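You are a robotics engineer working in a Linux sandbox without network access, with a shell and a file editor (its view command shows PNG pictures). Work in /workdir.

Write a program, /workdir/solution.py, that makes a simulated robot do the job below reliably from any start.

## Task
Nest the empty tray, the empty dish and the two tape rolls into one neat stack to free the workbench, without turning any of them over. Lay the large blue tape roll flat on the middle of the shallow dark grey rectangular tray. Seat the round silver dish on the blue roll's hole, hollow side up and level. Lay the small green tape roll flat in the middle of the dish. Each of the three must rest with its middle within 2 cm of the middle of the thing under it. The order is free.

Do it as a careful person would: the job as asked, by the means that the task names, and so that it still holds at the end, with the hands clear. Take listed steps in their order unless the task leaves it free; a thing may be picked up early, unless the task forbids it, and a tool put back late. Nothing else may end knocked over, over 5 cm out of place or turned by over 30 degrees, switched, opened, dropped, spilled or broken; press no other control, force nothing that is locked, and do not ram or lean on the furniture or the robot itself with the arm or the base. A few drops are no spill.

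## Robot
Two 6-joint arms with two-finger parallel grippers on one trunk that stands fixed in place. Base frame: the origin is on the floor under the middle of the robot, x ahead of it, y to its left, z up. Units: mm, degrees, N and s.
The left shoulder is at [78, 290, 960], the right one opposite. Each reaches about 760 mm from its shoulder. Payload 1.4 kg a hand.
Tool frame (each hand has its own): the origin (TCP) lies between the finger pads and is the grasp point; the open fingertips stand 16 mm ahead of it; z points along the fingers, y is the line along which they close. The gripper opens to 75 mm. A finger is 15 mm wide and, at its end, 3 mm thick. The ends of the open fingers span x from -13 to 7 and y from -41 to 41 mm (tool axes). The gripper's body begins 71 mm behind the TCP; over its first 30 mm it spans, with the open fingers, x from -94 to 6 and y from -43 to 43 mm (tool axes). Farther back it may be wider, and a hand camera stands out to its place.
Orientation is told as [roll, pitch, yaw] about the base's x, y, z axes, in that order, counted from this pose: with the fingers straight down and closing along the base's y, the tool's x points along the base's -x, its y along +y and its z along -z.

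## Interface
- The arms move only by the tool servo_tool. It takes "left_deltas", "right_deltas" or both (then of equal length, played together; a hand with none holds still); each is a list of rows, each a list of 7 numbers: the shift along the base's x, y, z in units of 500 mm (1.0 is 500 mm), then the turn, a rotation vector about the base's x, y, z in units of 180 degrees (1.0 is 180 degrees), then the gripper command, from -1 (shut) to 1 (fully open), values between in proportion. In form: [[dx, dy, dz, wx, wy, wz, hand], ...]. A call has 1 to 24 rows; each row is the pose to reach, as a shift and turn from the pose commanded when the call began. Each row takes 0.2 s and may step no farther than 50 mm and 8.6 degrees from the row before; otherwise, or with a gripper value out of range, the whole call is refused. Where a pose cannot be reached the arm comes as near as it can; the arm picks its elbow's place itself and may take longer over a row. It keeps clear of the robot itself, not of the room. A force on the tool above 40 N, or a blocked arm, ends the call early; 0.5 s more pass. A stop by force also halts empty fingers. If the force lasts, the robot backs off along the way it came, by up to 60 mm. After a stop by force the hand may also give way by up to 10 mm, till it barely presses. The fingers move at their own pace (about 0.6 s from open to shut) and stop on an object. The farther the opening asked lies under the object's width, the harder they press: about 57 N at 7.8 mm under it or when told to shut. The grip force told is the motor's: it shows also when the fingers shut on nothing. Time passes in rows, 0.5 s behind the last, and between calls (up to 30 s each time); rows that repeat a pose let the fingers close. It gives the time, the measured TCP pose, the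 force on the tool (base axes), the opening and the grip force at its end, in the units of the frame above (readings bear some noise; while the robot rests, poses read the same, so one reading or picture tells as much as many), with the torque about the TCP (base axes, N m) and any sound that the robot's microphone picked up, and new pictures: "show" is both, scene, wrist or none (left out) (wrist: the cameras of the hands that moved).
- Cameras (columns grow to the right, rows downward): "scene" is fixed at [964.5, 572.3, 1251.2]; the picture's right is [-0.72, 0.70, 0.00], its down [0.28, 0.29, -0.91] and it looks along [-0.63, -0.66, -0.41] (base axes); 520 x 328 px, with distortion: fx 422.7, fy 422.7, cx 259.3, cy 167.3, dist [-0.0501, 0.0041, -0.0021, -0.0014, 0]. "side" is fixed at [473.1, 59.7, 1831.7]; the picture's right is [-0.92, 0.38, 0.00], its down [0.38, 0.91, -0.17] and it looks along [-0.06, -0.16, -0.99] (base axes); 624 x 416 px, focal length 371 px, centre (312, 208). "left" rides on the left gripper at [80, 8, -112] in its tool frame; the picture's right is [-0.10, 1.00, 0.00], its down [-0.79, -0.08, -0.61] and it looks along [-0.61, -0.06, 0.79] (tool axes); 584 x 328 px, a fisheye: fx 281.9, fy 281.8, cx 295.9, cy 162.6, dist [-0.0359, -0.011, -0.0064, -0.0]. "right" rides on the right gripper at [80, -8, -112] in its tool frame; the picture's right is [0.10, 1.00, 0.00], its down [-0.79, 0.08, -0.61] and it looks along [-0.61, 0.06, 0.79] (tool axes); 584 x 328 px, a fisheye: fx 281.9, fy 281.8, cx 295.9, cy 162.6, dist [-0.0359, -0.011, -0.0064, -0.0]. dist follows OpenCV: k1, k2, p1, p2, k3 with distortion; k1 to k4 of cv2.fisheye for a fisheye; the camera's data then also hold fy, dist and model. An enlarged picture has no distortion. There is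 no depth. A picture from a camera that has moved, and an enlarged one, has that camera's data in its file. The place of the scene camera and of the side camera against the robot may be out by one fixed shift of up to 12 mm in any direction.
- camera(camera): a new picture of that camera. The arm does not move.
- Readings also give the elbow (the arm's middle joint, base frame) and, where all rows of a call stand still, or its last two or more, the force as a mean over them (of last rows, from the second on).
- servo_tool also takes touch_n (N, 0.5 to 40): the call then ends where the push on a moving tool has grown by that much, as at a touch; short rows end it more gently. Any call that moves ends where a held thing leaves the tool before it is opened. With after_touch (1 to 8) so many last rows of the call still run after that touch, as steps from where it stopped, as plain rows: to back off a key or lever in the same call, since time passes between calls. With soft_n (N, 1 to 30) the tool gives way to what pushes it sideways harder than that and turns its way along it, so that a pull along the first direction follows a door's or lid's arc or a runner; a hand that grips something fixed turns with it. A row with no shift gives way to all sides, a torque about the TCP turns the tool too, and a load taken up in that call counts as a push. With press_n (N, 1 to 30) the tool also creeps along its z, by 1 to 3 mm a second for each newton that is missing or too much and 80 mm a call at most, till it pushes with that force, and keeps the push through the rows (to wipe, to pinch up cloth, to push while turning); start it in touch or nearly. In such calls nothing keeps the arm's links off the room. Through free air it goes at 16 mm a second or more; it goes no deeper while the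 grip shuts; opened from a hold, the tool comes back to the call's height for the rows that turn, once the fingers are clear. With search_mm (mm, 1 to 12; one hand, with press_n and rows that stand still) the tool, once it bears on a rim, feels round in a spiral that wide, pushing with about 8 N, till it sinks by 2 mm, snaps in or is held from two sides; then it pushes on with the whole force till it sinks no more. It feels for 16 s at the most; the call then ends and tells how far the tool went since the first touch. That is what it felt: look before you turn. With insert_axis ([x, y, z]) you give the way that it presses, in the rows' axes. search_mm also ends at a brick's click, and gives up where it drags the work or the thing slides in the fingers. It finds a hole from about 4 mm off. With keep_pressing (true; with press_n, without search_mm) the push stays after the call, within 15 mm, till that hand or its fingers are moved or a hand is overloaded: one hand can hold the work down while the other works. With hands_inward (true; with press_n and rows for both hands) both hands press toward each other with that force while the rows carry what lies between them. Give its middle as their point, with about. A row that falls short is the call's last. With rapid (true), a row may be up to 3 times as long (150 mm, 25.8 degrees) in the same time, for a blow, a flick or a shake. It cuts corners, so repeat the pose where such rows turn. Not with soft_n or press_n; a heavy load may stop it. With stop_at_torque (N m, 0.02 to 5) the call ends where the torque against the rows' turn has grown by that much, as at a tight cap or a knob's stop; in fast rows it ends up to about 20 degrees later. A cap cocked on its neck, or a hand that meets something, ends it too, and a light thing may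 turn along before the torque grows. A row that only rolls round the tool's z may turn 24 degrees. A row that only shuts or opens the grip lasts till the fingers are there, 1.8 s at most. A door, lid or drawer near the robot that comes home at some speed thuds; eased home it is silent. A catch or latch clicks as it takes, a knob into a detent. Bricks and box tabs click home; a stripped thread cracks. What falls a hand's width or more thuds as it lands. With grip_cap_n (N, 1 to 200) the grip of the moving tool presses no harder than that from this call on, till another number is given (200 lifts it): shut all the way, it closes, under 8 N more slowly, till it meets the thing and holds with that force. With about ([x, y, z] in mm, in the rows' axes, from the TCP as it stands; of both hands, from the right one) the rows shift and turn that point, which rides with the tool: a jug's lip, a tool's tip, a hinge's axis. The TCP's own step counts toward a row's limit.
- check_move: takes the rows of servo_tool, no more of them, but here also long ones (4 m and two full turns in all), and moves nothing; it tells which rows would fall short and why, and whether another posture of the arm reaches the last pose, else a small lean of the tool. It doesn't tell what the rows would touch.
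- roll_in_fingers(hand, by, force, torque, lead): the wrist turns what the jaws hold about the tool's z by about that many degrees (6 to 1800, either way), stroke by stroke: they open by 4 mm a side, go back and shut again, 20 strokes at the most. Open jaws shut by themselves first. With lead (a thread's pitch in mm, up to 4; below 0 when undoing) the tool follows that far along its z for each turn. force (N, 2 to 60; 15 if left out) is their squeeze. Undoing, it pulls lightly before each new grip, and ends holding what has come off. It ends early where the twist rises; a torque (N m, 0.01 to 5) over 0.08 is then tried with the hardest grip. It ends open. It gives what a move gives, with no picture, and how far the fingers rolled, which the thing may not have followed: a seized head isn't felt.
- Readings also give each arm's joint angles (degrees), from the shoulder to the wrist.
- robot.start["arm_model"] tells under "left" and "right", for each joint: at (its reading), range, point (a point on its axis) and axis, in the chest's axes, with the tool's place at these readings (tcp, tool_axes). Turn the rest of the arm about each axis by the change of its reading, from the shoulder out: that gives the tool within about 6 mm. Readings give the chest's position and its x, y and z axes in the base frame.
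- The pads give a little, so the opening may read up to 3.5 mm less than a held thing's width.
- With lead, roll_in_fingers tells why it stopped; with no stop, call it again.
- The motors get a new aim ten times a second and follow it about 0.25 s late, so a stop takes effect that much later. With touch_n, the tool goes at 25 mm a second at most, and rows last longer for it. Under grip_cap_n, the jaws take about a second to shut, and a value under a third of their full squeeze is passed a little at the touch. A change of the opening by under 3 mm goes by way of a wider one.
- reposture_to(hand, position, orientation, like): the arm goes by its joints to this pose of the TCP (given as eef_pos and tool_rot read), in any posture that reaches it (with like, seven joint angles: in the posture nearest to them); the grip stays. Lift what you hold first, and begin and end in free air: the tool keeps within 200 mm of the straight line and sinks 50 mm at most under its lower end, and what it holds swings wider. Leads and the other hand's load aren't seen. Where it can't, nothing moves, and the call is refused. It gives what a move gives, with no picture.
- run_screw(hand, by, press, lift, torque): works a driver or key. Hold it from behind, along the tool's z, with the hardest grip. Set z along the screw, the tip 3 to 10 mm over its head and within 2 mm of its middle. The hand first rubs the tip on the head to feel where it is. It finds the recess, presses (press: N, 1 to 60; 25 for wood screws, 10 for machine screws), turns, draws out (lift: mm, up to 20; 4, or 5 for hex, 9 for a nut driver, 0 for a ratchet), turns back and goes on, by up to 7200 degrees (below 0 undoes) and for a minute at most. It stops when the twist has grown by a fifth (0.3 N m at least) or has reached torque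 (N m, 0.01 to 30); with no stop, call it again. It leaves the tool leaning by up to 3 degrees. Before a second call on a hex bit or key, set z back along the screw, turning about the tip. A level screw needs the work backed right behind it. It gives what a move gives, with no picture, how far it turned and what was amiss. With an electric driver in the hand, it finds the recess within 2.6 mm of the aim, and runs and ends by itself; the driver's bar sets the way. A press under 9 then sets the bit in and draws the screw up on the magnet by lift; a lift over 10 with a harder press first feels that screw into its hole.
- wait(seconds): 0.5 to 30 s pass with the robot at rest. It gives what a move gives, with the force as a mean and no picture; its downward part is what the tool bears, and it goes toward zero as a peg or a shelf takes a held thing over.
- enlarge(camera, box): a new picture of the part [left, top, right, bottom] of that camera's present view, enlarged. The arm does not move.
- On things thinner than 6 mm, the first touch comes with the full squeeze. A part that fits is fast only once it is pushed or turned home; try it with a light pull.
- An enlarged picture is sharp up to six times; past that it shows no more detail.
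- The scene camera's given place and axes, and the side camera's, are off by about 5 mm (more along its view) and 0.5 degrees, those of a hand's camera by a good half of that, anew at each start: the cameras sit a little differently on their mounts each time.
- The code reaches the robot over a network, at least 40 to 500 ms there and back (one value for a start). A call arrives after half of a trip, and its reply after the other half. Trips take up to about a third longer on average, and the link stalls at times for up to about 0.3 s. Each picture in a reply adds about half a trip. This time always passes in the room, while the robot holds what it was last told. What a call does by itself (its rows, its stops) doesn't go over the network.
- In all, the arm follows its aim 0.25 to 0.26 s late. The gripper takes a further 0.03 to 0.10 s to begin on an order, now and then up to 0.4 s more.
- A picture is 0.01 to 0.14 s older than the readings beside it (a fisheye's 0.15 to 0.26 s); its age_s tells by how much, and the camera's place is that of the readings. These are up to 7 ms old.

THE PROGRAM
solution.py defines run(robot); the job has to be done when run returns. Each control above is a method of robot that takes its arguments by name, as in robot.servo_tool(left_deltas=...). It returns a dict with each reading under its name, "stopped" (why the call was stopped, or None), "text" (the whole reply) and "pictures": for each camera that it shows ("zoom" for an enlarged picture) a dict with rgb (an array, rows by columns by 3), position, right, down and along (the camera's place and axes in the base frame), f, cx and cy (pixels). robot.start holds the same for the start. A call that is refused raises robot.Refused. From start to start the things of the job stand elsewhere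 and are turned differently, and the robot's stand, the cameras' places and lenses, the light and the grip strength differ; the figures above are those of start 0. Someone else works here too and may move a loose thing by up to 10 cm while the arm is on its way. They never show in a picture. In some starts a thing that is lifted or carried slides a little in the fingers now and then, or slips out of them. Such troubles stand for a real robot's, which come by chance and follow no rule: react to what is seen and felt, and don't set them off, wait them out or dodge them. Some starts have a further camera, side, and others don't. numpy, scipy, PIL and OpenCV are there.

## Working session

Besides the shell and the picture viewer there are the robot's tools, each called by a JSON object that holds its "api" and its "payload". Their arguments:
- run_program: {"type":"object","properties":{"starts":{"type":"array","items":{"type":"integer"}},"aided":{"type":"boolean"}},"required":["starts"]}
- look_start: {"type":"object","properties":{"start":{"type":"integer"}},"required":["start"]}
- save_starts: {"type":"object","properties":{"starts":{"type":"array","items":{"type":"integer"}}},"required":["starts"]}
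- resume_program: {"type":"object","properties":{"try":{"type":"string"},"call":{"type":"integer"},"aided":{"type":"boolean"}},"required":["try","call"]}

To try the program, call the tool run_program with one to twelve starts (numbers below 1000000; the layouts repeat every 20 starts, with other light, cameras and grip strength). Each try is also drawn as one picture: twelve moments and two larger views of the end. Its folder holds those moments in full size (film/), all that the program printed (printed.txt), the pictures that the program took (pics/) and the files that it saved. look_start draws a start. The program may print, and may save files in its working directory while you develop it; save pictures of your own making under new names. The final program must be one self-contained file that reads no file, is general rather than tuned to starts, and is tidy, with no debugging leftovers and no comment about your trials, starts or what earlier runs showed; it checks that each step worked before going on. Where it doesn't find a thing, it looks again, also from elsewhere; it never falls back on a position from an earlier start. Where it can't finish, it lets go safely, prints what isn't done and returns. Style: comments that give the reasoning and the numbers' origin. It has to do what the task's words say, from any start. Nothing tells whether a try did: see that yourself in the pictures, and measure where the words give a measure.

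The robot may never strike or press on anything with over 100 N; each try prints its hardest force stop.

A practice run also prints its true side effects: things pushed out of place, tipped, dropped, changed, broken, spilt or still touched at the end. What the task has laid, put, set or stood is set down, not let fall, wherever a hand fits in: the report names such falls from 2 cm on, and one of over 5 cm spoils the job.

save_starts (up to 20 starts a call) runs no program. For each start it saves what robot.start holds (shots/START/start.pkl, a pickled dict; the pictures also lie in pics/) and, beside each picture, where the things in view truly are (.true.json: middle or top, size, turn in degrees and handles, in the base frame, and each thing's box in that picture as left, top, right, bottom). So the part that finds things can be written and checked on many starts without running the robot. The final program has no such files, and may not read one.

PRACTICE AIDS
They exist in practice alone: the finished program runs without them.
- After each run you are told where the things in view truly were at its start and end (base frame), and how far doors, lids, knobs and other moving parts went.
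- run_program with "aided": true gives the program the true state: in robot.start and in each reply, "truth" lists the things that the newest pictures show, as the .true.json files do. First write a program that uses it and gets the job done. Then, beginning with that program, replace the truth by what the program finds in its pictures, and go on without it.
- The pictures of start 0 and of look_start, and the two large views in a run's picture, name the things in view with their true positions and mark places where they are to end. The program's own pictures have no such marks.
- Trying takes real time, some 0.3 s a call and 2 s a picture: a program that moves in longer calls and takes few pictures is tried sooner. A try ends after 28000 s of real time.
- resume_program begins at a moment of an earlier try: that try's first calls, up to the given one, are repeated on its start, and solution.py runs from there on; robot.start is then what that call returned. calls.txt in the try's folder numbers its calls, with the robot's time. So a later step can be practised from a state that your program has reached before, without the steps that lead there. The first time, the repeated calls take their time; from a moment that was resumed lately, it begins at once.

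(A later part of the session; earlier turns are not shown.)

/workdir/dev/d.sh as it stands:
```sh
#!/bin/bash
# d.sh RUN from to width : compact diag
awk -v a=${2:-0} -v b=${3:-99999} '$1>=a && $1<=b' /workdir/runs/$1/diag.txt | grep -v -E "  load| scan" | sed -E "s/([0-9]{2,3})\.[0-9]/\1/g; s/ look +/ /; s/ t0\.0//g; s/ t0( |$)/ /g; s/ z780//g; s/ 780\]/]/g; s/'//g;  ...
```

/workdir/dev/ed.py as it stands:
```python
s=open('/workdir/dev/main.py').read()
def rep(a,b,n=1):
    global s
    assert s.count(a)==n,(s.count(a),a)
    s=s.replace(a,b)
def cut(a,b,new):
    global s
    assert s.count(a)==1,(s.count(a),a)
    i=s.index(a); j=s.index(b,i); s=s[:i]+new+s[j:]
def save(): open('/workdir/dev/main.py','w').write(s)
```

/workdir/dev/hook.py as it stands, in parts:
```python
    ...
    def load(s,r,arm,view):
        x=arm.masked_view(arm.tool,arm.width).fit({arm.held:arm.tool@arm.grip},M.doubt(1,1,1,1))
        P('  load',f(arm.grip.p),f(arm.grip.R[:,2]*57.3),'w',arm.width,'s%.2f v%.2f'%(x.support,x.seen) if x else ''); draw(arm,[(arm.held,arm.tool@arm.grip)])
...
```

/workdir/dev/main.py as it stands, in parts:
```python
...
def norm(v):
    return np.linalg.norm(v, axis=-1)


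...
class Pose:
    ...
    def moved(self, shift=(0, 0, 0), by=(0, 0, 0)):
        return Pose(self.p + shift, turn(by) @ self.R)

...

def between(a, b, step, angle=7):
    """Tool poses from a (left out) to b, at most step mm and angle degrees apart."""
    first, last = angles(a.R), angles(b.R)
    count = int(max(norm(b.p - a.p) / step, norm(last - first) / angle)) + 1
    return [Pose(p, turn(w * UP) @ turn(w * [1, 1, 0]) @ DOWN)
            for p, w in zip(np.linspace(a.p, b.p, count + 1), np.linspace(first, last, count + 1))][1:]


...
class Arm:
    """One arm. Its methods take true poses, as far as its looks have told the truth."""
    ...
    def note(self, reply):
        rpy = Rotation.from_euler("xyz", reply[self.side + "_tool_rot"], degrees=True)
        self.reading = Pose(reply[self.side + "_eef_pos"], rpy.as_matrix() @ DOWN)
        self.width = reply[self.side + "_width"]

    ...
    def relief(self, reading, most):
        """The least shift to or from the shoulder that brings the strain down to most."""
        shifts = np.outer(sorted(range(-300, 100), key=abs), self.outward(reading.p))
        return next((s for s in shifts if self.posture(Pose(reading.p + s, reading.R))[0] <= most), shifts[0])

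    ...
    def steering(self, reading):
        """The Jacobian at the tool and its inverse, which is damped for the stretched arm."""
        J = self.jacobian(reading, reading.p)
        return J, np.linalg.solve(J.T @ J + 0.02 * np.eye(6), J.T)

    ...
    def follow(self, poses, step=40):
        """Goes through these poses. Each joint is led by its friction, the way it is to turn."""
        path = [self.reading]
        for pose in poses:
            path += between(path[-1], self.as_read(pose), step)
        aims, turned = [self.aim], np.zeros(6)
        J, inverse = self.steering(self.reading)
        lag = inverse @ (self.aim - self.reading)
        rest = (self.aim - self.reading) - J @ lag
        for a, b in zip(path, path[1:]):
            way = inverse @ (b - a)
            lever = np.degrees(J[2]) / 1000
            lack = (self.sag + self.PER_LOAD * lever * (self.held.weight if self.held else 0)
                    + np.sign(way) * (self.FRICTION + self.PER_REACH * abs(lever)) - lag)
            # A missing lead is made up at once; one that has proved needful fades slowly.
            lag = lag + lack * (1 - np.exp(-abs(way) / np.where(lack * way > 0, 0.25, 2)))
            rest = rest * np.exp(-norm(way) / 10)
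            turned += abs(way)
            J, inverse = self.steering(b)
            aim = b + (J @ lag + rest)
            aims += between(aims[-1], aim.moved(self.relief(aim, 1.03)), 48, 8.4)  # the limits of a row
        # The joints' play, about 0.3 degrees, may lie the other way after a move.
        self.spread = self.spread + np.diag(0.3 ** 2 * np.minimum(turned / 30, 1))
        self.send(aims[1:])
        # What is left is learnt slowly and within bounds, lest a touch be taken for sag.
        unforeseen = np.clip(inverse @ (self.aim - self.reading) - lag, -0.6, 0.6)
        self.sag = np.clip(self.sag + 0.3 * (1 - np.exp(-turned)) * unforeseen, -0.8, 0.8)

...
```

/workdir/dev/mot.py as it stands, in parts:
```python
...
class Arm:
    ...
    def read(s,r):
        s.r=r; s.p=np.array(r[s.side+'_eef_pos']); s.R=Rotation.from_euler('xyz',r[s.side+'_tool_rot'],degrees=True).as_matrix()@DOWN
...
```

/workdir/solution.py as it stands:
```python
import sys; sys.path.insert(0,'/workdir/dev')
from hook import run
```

View /workdir/dev/a.png

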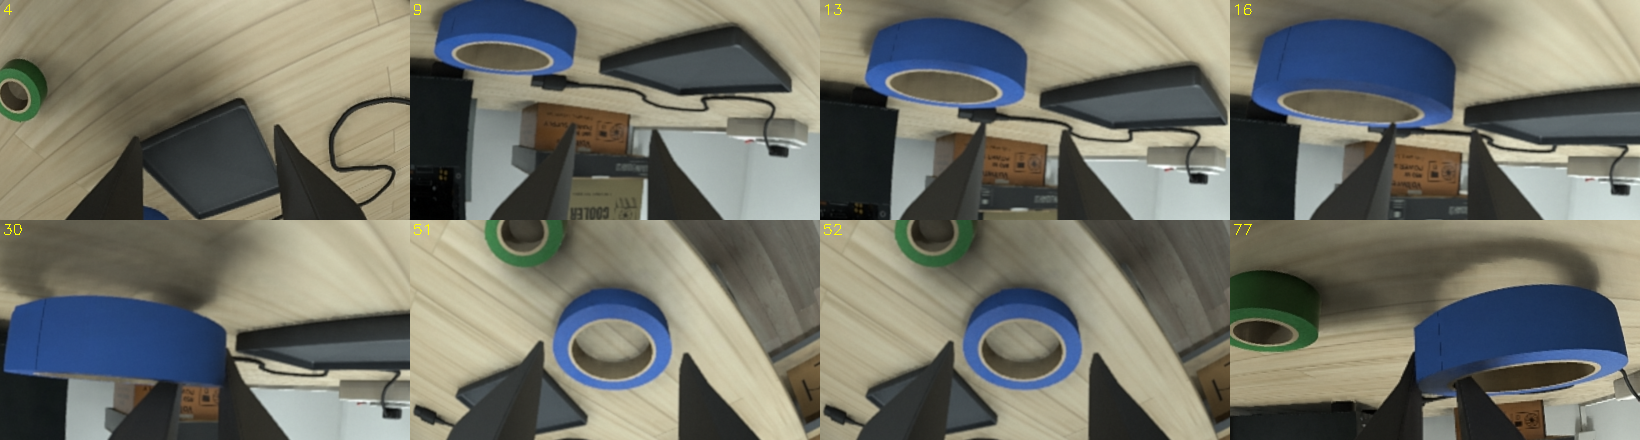

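{"api": "run_program", "payload": {"starts": [2212,2010], "aided": true}}

```text
start 2212: the program ran to its end; ended at 248 s after 160 calls; force stops 0; side effects: none; picture: runs/030_start2212/film.png
truly, at the start (base frame, mm): masking tape middle [654.0, -200.0, 792.0], turned 77.0 degrees; antistatic tray middle [694.0, 34.0, 788.0], turned -96.0 degrees; screw dish middle [555.0, 204.0, 794.0], turned -19.0 degrees; insulating tape middle [439.0, 44.0, 789.0], turned 105.0 degrees
truly, at the end (base frame, mm): masking tape middle [694.0, 37.0, 798.0], turned 86.0 degrees; antistatic tray middle [694.0, 34.0, 788.0], turned -96.0 degrees; screw dish middle [699.0, 37.0, 825.0], turned 30.0 degrees; insulating tape middle [697.0, 41.0, 826.0], turned 81.0 degrees
truly, parts that move: bench socket switch turns from -12 (shut) to 12 (open) degrees: -12 at the start, -12 to -12 on the way, -12 at the end; spare plug latch turns from 0 (shut) to 14 (open) degrees: -0 at the start, -0 to -0 on the way, -0 at the end; six-pin plug latch turns from 0 (shut) to 14 (open) degrees: -0 at the start, -0 to -0 on the way, -0 at the end; power supply switch turns from -12 (shut) to 12 (open) degrees: -12 at the start, -12 to -12 on the way, -12 at the end
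Looking again: stopped in row 12 (left hand): the held thing left the tool; the commanded pose is now the measured one
The stack is complete.

start 2010: the program ran to its end; ended at 249 s after 146 calls; force stops 0; side effects: none; picture: runs/030_start2010/film.png
truly, at the start (base frame, mm): masking tape middle [686.0, -125.0, 792.0], turned -20.0 degrees; antistatic tray middle [640.0, 43.0, 788.0], turned 85.0 degrees; screw dish middle [510.0, 368.0, 794.0], turned 114.0 degrees; insulating tape middle [428.0, -56.0, 789.0], turned 48.0 degrees; six-pin plug middle [660.0, -490.0, 785.0], turned -90.0 degrees; spare eight-pin plug middle [658.0, -396.0, 785.0], turned -90.0 degrees
truly, at the end (base frame, mm): masking tape middle [643.0, 66.0, 798.0], turned -89.0 degrees; antistatic tray middle [641.0, 67.0, 788.0], turned 72.0 degrees; screw dish middle [642.0, 66.0, 825.0], turned 143.0 degrees; insulating tape middle [643.0, 67.0, 826.0], turned 32.0 degrees
truly, parts that move: bench socket switch turns from -12 (shut) to 12 (open) degrees: -12 at the start, -12 to -12 on the way, -12 at the end; power supply switch turns from -12 (shut) to 12 (open) degrees: -12 at the start, -12 to -12 on the way, -12 at the end; spare plug latch turns from 0 (shut) to 14 (open) degrees: -0 at the start, -0 to -0 on the way, -0 at the end
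Looking again: the blue roll is not where it was
The stack is complete.
```

```bash
cd /workdir/dev && cat > k7.py <<'E'
import pickle,sys,numpy as np
log=pickle.load(open('../runs/%s/log.pkl'%sys.argv[1],'rb')); last=None
for i,(n,k,r) in enumerate(log):
    for x in r.get('truth',[]):
        if x['name']==sys.argv[2] and x['centre']!=last: print(i,x['centre'],end='; '); last=x['centre']
print()
E
python3 k7.py 030_start2010 'antistatic tray'; ./d.sh 030_start2010 | awk '$1<45' | cut -c1-140; awk '$1>=14 && $1<=34' ../runs/030_start2010/moves.txt | cut -c1-88; python3 k7.py 030_start2212 'screw dish'; ./d.sh 030_start2212 | tail -9 | cut -c1-150;  tail -26 ../runs/030_start2212/moves.txt | cut -c1-88
```

```text
0 [640.0, 43.0, 788.0]; 33 [641.0, 67.0, 788.0]; 
3 l F de[-4.0 1.8 0.3 -1.7] t:96/57/1.0 | tr [641 37] T[640 43] 
3 SHIFT blue roll right cost 2.7 [0.0 -50 0.0] head 32 None
6 r F NO de[0.1 0.0 0.0 0.0] b:- | bl [675 -123] T[686 -125] 
6 SETBACK the blue roll is not where it was
9 found blue roll [696 -130 784] 77/100/0.7 T[686 -125] 
9 survey [675 -123] {bl: [696 -130 784]t1T[686 -125] t0}
11 r F de[-0.1 0.0 0.0 0.0] b:78/100/0.3 | bl [697 -129 786] t0.3 T[686 -125] 
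12 r F de[-5.7 0.0 0.1 -0.3] b:80/100/1.1 | bl [698 -130] T[686 -125] 
12 SHIFT blue roll right cost 3.1 [0.0 -50 0.0] head 32 [480. 60. 780.]
15 r F de[-0.6 -0.3 0.4 0.0] b:91/100/0.7 | bl [698 -130] T[686 -125] 
20 r C de[-0.8 0.1 -0.0 0.1] b:84/94/0.6 | bl [701 -127] T[686 -125] 
22 r C de[-0.1 0.1 -0.1 -0.0] b:87/96/0.6 | bl [702 -126] T[686 -125] 
27 r C de[0.7 0.0 -0.1 -0.1] b:66/92/0.2 | bl [702 -127] T[686 -125] 
29 r C de[0.0 -0.0 -0.0 0.0] b:71/94/0.2 | bl [703 -126] T[686 -125] 
44 let go [1.4 -50 31] strain 0.00 trim [-1.7 -2.5 -5.6] F [-1.6, -0.4, 0.1]
14 r settle by [11.2 1.9 17.8] miss [3.4 1.1 2.9 0.2 -0.5 0.0] st 0.18 [-0.0 -0.2 0.2 -0
16 r pick by [34.4 12.0 -4.4] miss [-1.5 -1.5 -5.8 -0.3 0.9 0.1] st 0.75 [-0.0 -0.4 0.4 
17 r ease by [1.5 1.5 -12.0] miss [-0.6 -0.2 2.5 -0.1 -0.3 -0.1] st 0.69 [-0.0 -0.3 0.2 
18 r ease by [0.6 0.2 -4.8] miss [0.5 -0.3 1.8 0.1 -0.4 0.0] st 0.71 [-0.0 -0.2 0.2 -0.2
19 r ease by [-0.5 0.3 -1.8] miss [-0.0 -0.1 -1.6 -0.1 0.1 0.1] st 0.72 [-0.0 -0.3 0.2 -
21 r settle by [3.8 2.3 2.4] miss [0.6 -0.2 -0.1 0.2 0.1 -0.1] st 0.78 [-0.0 -0.3 0.3 -0
23 r ease by [0.2 0.9 -8.0] miss [0.9 -0.3 4.5 0.0 -0.3 -0.2] st 0.78 [-0.0 -0.2 0.3 -0.
24 r ease by [-0.9 0.3 -8.0] miss [-0.3 -0.1 -4.1 -0.2 0.2 -0.1] st 0.77 [-0.0 -0.3 0.3 
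25 r ease by [0.3 0.1 -8.0] miss [-0.2 -0.2 2.7 -0.1 -0.1 -0.1] st 0.75 [-0.0 -0.2 0.3 -
26 r ease by [0.2 0.2 -6.8] miss [-2.1 -0.1 -3.7 0.1 0.3 0.2] st 0.76 [-0.0 -0.2 0.2 -0.
28 r settle by [1.9 0.0 3.0] miss [-0.9 0.3 -1.8 0.0 0.2 0.1] st 0.78 [-0.0 -0.2 0.2 -0.
31 r pick by [0.0 0.0 24.0] miss [-0.6 -0.3 0.1 0.1 -0.1 0.0] st 0.81 [-0.0 -0.1 0.1 -0.
33 r fly by [-220.1 189.4 6.5] miss [-7.6 -6.5 -9.9 -0.9 1.0 0.2] st 0.00 [-0.1 -0.0 -0.
34 r settle by [7.6 6.5 9.9] miss [0.6 1.2 0.8 0.2 0.1 0.1] st 0.00 [-0.1 -0.0 0.0 0.0 -
0 [555.0, 204.0, 794.0]; 109 [556.0, 205.0, 796.0]; 110 [555.0, 207.0, 814.0]; 112 [685.0, 16.0, 848.0]; 114 [696.0, 34.0, 842.0]; 115 [695.0, 34.0, 835.0]; 116 [695.0, 34.0, 830.0]; 118 [698.0, 36.0, 833.0]; 120 [697.0, 36.0, 826.0]; 121 [699.0, 35.0, 825.0]; 122 [703.0, 34.0, 826.0]; 124 [699.0, 37.0, 826.0]; 125 [699.0, 37.0, 825.0]; 
128 SHIFT green roll left cost 10 [0.0 -50 0.0] head 0 None
130 l F de[-0.0 -0.1 0.1 -0.0] g:98/100/0.3 | gr [439 38] T[439 44] 
134 l C de[0.3 -0.1 -0.0 -0.0] g:91/100/0.3 | gr [438 38] T[439 44] 
138 l C de[-0.0 -0.0 0.0 -0.0] g:73/94/0.1 | gr [439 38] T[439 44] 
143 l F de[-0.6 -0.0 0.2 -0.0] t+b+d:95/100/0.4 | di [699 36 811] T[699 37] z811 | H gr [699 32 856] t0.3 T[696 35] z856 t3
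148 l C de[-1.3 0.0 0.2 -0.1] t+b+d:93/135/0.5 | di [698 35 811] T[699 37] z811 | H gr [698 36 837] t1.6 T[695 40] z837 t3
154 let go [0.1 -54 -24] strain 0.61 trim [0.9 1.7 -9.6] F [9.2, -3.6, 0.4]
159 l F de[2.0 -0.2 -0.4 0.1] t+b+d+g:74/253/1.0 t+b+d:93/147/0.9 g:91/86/0.5 | gr [698 35 816] t1.8 T[697 41] z817 
160 cpu 44
124 l ease by [-3.9 1.5 -1.6] miss [0.1 -0.5 1.9 0.1 -0.2 0.1] st 0.73 [0.3 0.5 -0.0 -0.
126 l let_go by [-12.7 8.9 29.2] miss [-1.4 -0.9 -4.2 0.1 0.3 0.1] st 0.59 [0.3 0.5 -0.2
127 l fly by [-112.5 35.4 34.3] miss [-2.9 1.4 -3.8 0.1 1.2 0.3] st 0.89 [0.3 0.4 -0.3 -
129 l fly by [-102.4 -45.8 -58.3] miss [0.2 -2.1 1.1 -0.0 -0.0 -0.2] st 0.00 [0.4 0.4 -0
131 l pick by [12.7 -23.9 -3.1] miss [1.4 -1.2 2.5 0.0 -0.3 0.0] st 0.00 [0.4 0.4 -0.0 -
132 l ease by [-1.4 1.2 -12.0] miss [1.1 -1.1 2.5 -0.1 -0.2 -0.1] st 0.00 [0.4 0.4 0.0 -
133 l ease by [-1.1 1.1 -12.0] miss [-0.8 1.2 -0.5 0.1 -0.1 0.0] st 0.00 [0.4 0.5 -0.0 -
135 l ease by [0.7 -0.8 -8.0] miss [0.0 0.4 -0.2 0.1 0.0 0.1] st 0.00 [0.4 0.5 -0.0 -0.5
136 l ease by [-0.0 -0.4 -8.0] miss [0.1 -0.8 1.2 -0.1 -0.1 -0.1] st 0.00 [0.4 0.5 -0.0 
137 l ease by [-0.1 0.8 -8.0] miss [0.3 0.1 -0.2 -0.1 -0.1 0.0] st 0.00 [0.4 0.5 -0.0 -0
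140 l pick by [0.0 0.0 24.0] miss [-0.5 -1.0 -0.8 0.2 0.3 -0.1] st 0.00 [0.4 0.4 0.0 -0.
142 l fly by [258.3 -2.0 56.3] miss [0.7 1.0 -1.4 -0.3 -0.0 0.2] st 0.85 [0.3 0.4 -0.1 -
144 l place by [-0.4 3.9 1.3] miss [-2.9 0.7 -11.1 0.8 1.3 -0.1] st 0.71 [0.3 0.2 -0.1 -
145 l ease by [3.2 -0.8 -1.3] miss [1.7 0.1 2.8 -0.4 -1.0 -0.2] st 0.75 [0.3 0.3 -0.3 -0
146 l ease by [-1.7 -0.1 -2.8] miss [2.0 0.1 1.8 -0.1 -0.4 0.1] st 0.77 [0.3 0.3 -0.2 -0
147 l ease by [-2.0 -0.1 -1.8] miss [-2.0 -0.6 -6.1 0.2 0.5 -0.0] st 0.74 [0.3 0.3 -0.2 
149 l ease by [-0.4 -0.9 -4.0] miss [-0.7 0.7 -3.6 -0.0 0.6 -0.1] st 0.64 [0.3 0.2 -0.2 
150 l ease by [0.7 -0.7 -4.0] miss [0.6 0.3 -1.0 -0.1 -0.4 0.0] st 0.62 [0.3 0.2 -0.3 -0
151 l ease by [-0.6 -0.3 -4.0] miss [-0.2 0.5 2.5 -0.0 -0.1 0.0] st 0.63 [0.3 0.3 -0.3 -
152 l ease by [0.2 -0.5 -4.0] miss [1.0 -0.3 2.8 -0.1 -0.2 -0.1] st 0.63 [0.3 0.3 -0.3 -
153 l ease by [-1.0 0.3 -4.0] miss [0.4 -0.3 -0.6 0.0 -0.1 -0.0] st 0.61 [0.3 0.3 -0.3 -
154 l ease by [-0.4 0.3 -1.2] miss [0.3 -0.4 0.9 -0.0 -0.2 0.0] st 0.61 [0.3 0.3 -0.3 -0
156 l let_go by [-0.0 -0.0 31.0] miss [1.9 -1.0 2.9 -0.2 -0.6 -0.1] st 0.69 [0.3 0.3 -0.
157 l fly by [-166.8 67.9 34.7] miss [1.2 -1.2 13.5 -0.6 -1.5 -0.2] st 0.90 [0.3 0.4 -0.
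158 l settle by [-1.2 1.2 -13.5] miss [0.6 -0.9 0.8 -0.0 -0.3 0.1] st 0.89 [0.3 0.5 -0.1
160 l fly by [-275.6 323.5 72.2] miss [-2.0 -0.4 1.4 -0.2 0.1 0.3] st 0.43 [0.2 0.6 -0.1
```

```bash
cd /workdir/dev && cat > k8.py <<'E'
import pickle, numpy as np
def run(robot):
    log=pickle.load(open('/workdir/runs/030_start2010/log.pkl','rb'))
    rows=np.array(log[33][1]['right_deltas']); prev=np.zeros(7); p0=np.array(robot.start['right_eef_pos'])
    for r in rows[:8]:
        d=r-prev; d[6]=r[6]; prev=r
        rep=robot.servo_tool(right_deltas=[d.tolist()])
        t={x['name']:x for x in rep['truth']}
        print((r[:3]*500).round(),(rep['right_eef_pos']-p0).round(),t['masking tape']['centre'],t['antistatic tray']['centre'][:2])
E
cp k8.py ../solution.py
```

```text
(no output)
```

{"api": "resume_program", "payload": {"try": "030_start2010", "call": 32, "aided": true}}

```text
start 2010: the program ran to its end; ended at 74 s after 8 calls; force stops 0; side effects: masking tape is still touched; picture: runs/031_start2010/film.png
truly, at the start (base frame, mm): masking tape middle [686.0, -125.0, 792.0], turned -20.0 degrees; antistatic tray middle [640.0, 43.0, 788.0], turned 85.0 degrees; screw dish middle [510.0, 368.0, 794.0], turned 114.0 degrees; insulating tape middle [428.0, -56.0, 789.0], turned 48.0 degrees; six-pin plug middle [660.0, -490.0, 785.0], turned -90.0 degrees; spare eight-pin plug middle [658.0, -396.0, 785.0], turned -90.0 degrees
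truly, at the end (base frame, mm): masking tape middle [554.0, -10.0, 833.0], turned -27.0 degrees; antistatic tray middle [640.0, 43.0, 788.0], turned 85.0 degrees; screw dish middle [510.0, 368.0, 794.0], turned 114.0 degrees; insulating tape middle [428.0, -56.0, 789.0], turned 48.0 degrees; mains lead middle [761.0, 207.0, 790.0]; kettle-type plug middle [818.0, -38.0, 789.0], turned -166.0 degrees; upright slot cover middle [816.0, -133.0, 971.0], turned -90.0 degrees; upright slot cover middle [837.0, -133.0, 971.0], turned -90.0 degrees; upright cover thumbscrew middle [824.0, -131.0, 1026.0], turned -90.0 degrees; upright slot cover middle [858.0, -133.0, 971.0], turned -90.0 degrees; riveted slot rail middle [838.0, -131.0, 1020.0], turned -90.0 degrees; power supply switch middle [895.0, -135.0, 852.0], turned to -12.0 degrees (shut -12.0, open 12.0); upright cover thumbscrew middle [845.0, -131.0, 1026.0], turned -90.0 degrees; upright cover thumbscrew middle [866.0, -131.0, 1026.0], turned -90.0 degrees; wall plug middle [710.0, 420.0, 835.0], turned -90.0 degrees; power supply middle [900.0, -214.0, 847.0], turned -180.0 degrees
truly, parts that move: bench socket switch turns from -12 (shut) to 12 (open) degrees: -12 at the start, -12 to -12 on the way, -12 at the end; power supply switch turns from -12 (shut) to 12 (open) degrees: -12 at the start, -12 to -12 on the way, -12 at the end
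[1. 0. 7.] [-2. -0.  0.] [678.0, -129.0, 815.0] [640.0, 43.0]
[-20.  16.  16.] [-16.  18.  30.] [652.0, -113.0, 825.0] [640.0, 43.0]
[-39.  32.  16.] [-41.  32.  14.] [643.0, -93.0, 827.0] [640.0, 43.0]
[-57.  48.  16.] [-57.  48.  19.] [629.0, -75.0, 834.0] [640.0, 43.0]
[-76.  64.  15.] [-76.  64.  18.] [611.0, -59.0, 833.0] [640.0, 43.0]
[-94.  80.  15.] [-95.  79.  19.] [591.0, -42.0, 834.0] [640.0, 43.0]
[-113.   96.   15.] [-113.   95.   18.] [572.0, -25.0, 833.0] [640.0, 43.0]
[-132.  111.   15.] [-131.  110.   18.] [554.0, -10.0, 833.0] [640.0, 43.0]
```

```bash
cd /workdir/dev && python3 - <<'E'
from ed import *
rep('''def between(a, b, step, angle=7):
    """Tool poses from a (left out) to b, at most step mm and angle degrees apart."""''','''def between(a, b, step, angle=7, more_than=0):
    """More than so many tool poses from a (left out) to b, at most step mm and angle degrees apart."""''')
rep("count = int(max(norm(b.p - a.p) / step, norm(last - first) / angle)) + 1","count = int(max(norm(b.p - a.p) / step, norm(last - first) / angle, more_than)) + 1")
rep("""            aims += between(aims[-1], aim.moved(self.relief(aim, 1.03)), 48, 8.4)  # the limits of a row
""","""            # The joints trail unequally, so the hand dips where the three that lift it turn fast.
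            rows = abs(way[1:4]).max() / 5
            aims += between(aims[-1], aim.moved(self.relief(aim, 1.03)), 48, 8.4, rows)  # a row's limits
""")
save()
E
cat > k8.py <<'E'
import sys; sys.path.insert(0,'/workdir/dev')
import pickle, numpy as np, main as M
def run(robot):
    log=pickle.load(open('/workdir/runs/030_start2010/log.pkl','rb'))
    class R0: start=log[0][2]
    a=M.Arm(R0,'right'); a.note(robot.start); p0=a.reading; S=np.repeat((500,180),3)
    rows=np.r_[[[0,0,0,0,0,0,-1]],log[33][1]['right_deltas']]; now=rows[0]*1.
    def go(rs):
        nonlocal now
        for i in range(0,len(rs),24):
            part=np.array(rs[i:i+24]); d=part-now; d[:,6]=-1; now=part[-1]
            rep=robot.servo_tool(right_deltas=d.tolist())
        t={x['name']:x for x in rep['truth']}; return t['masking tape']['centre'],t['antistatic tray']['centre'][:2]
    def slow(rs,lim):
        out=[]
        for u,v in zip(rs,rs[1:]):
            way=a.steering(p0+u[:6]*S)[1]@((v-u)[:6]*S); n=int(abs(way[1:4]).max()/lim)+1
            out+=list(np.linspace(u,v,n+1)[1:])
        return out
    for lim,dz in ((5,0),(5,8),(5,13),(5,18),(99,0)):
        rs=rows.copy(); rs[2:,2]-=dz/500; s=slow(rs,lim)
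        print(lim,dz,len(s),go(s))
        up=rows[::-1].copy(); up[:,2]+=15/500
        go(slow(np.r_[[now],up,rows[:1]],4)); print('  back',go([rows[0]]*3))
E
cp k8.py ../solution.py
```

```text
(no output)
```

{"api": "resume_program", "payload": {"try": "030_start2010", "call": 32, "aided": true}}

```text
start 2010: the program ran to its end; ended at 118 s after 15 calls; force stops 0; side effects: masking tape is still touched; picture: runs/032_start2010/film.png
truly, at the start (base frame, mm): masking tape middle [686.0, -125.0, 792.0], turned -20.0 degrees; antistatic tray middle [640.0, 43.0, 788.0], turned 85.0 degrees; screw dish middle [510.0, 368.0, 794.0], turned 114.0 degrees; insulating tape middle [428.0, -56.0, 789.0], turned 48.0 degrees; six-pin plug middle [660.0, -490.0, 785.0], turned -90.0 degrees; spare eight-pin plug middle [658.0, -396.0, 785.0], turned -90.0 degrees
truly, at the end (base frame, mm): masking tape middle [683.0, -123.0, 837.0], turned -28.0 degrees; antistatic tray middle [647.0, 84.0, 788.0], turned 66.0 degrees; screw dish middle [510.0, 368.0, 794.0], turned 114.0 degrees; insulating tape middle [428.0, -56.0, 789.0], turned 48.0 degrees; kettle-type plug middle [818.0, -38.0, 789.0], turned -166.0 degrees; upright slot cover middle [816.0, -133.0, 971.0], turned -90.0 degrees; upright slot cover middle [837.0, -133.0, 971.0], turned -90.0 degrees; power supply switch middle [895.0, -135.0, 852.0], turned to -12.0 degrees (shut -12.0, open 12.0); slot cover thumbscrew middle [874.0, -144.0, 946.0], turned -90.0 degrees; upright slot cover middle [858.0, -133.0, 971.0], turned -90.0 degrees; upright cover thumbscrew middle [824.0, -131.0, 1026.0], turned -90.0 degrees; slot cover thumbscrew middle [874.0, -144.0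, 966.0], turned -90.0 degrees; riveted slot rail middle [838.0, -131.0, 1020.0], turned -90.0 degrees; slot cover thumbscrew middle [874.0, -144.0, 986.0], turned -90.0 degrees; upright cover thumbscrew middle [845.0, -131.0, 1026.0], turned -90.0 degrees; power supply middle [900.0, -214.0, 847.0], turned -180.0 degrees
truly, parts that move: power supply switch turns from -12 (shut) to 12 (open) degrees: -12 at the start, -12 to -12 on the way, -12 at the end
5 0 17 ([461.0, 74.0, 822.0], [640.0, 43.0])
  back ([685.0, -123.0, 842.0], [640.0, 43.0])
5 8 17 ([459.0, 72.0, 813.0], [644.0, 77.0])
  back ([686.0, -122.0, 845.0], [644.0, 77.0])
5 13 17 ([460.0, 72.0, 806.0], [646.0, 82.0])
  back ([683.0, -123.0, 837.0], [646.0, 82.0])
5 18 17 ([460.0, 73.0, 803.0], [647.0, 84.0])
  back ([685.0, -123.0, 840.0], [647.0, 84.0])
99 0 14 ([454.0, 66.0, 810.0], [647.0, 84.0])
  back ([683.0, -123.0, 837.0], [647.0, 84.0])
```

```bash
cd /workdir/dev && python3 - <<'E'
s=open('k8.py').read()
s=s[:s.index("    for lim,dz")]+'''    for lim,dz in ((5,6),(5,11),(3,15),(3,19),(3,23)):
        rs=rows[1:].copy(); rs[:,2]-=dz/500; rs[0,2]=rs[1,2]; s=slow(rs,lim)
        print(lim,dz,len(s),go([rs[0]]*2)[0],r:=go(s))
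        if r[1]!=[640,43]: break
        up=rows[::-1].copy(); up[:,2]+=15/500; low=rows[:1].copy(); low[0,2]-=20/500
        go(slow(np.r_[[now],up,low],4))
'''
open('k8.py','w').write(s)
E
cp k8.py ../solution.py
```

```text
(no output)
```

{"api": "resume_program", "payload": {"try": "030_start2010", "call": 32, "aided": true}}

```text
start 2010: the program ran to its end; ended at 71 s after 2 calls; force stops 0; side effects: masking tape is still touched; picture: runs/033_start2010/film.png
truly, at the start (base frame, mm): masking tape middle [686.0, -125.0, 792.0], turned -20.0 degrees; antistatic tray middle [640.0, 43.0, 788.0], turned 85.0 degrees; screw dish middle [510.0, 368.0, 794.0], turned 114.0 degrees; insulating tape middle [428.0, -56.0, 789.0], turned 48.0 degrees; six-pin plug middle [660.0, -490.0, 785.0], turned -90.0 degrees; spare eight-pin plug middle [658.0, -396.0, 785.0], turned -90.0 degrees
truly, at the end (base frame, mm): masking tape middle [460.0, 74.0, 817.0], turned -27.0 degrees; antistatic tray middle [643.0, 73.0, 788.0], turned 73.0 degrees; screw dish middle [510.0, 368.0, 794.0], turned 114.0 degrees; insulating tape middle [428.0, -56.0, 789.0], turned 48.0 degrees; mains lead middle [761.0, 207.0, 790.0]; kettle-type plug middle [818.0, -38.0, 789.0], turned -166.0 degrees; wall plug middle [710.0, 420.0, 835.0], turned -90.0 degrees
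truly, parts that move: power supply switch turns from -12 (shut) to 12 (open) degrees: -12 at the start, -12 to -12 on the way, -12 at the end
5 6 16 [678.0, -129.0, 822.0] ([460.0, 74.0, 817.0], [643.0, 73.0])
```

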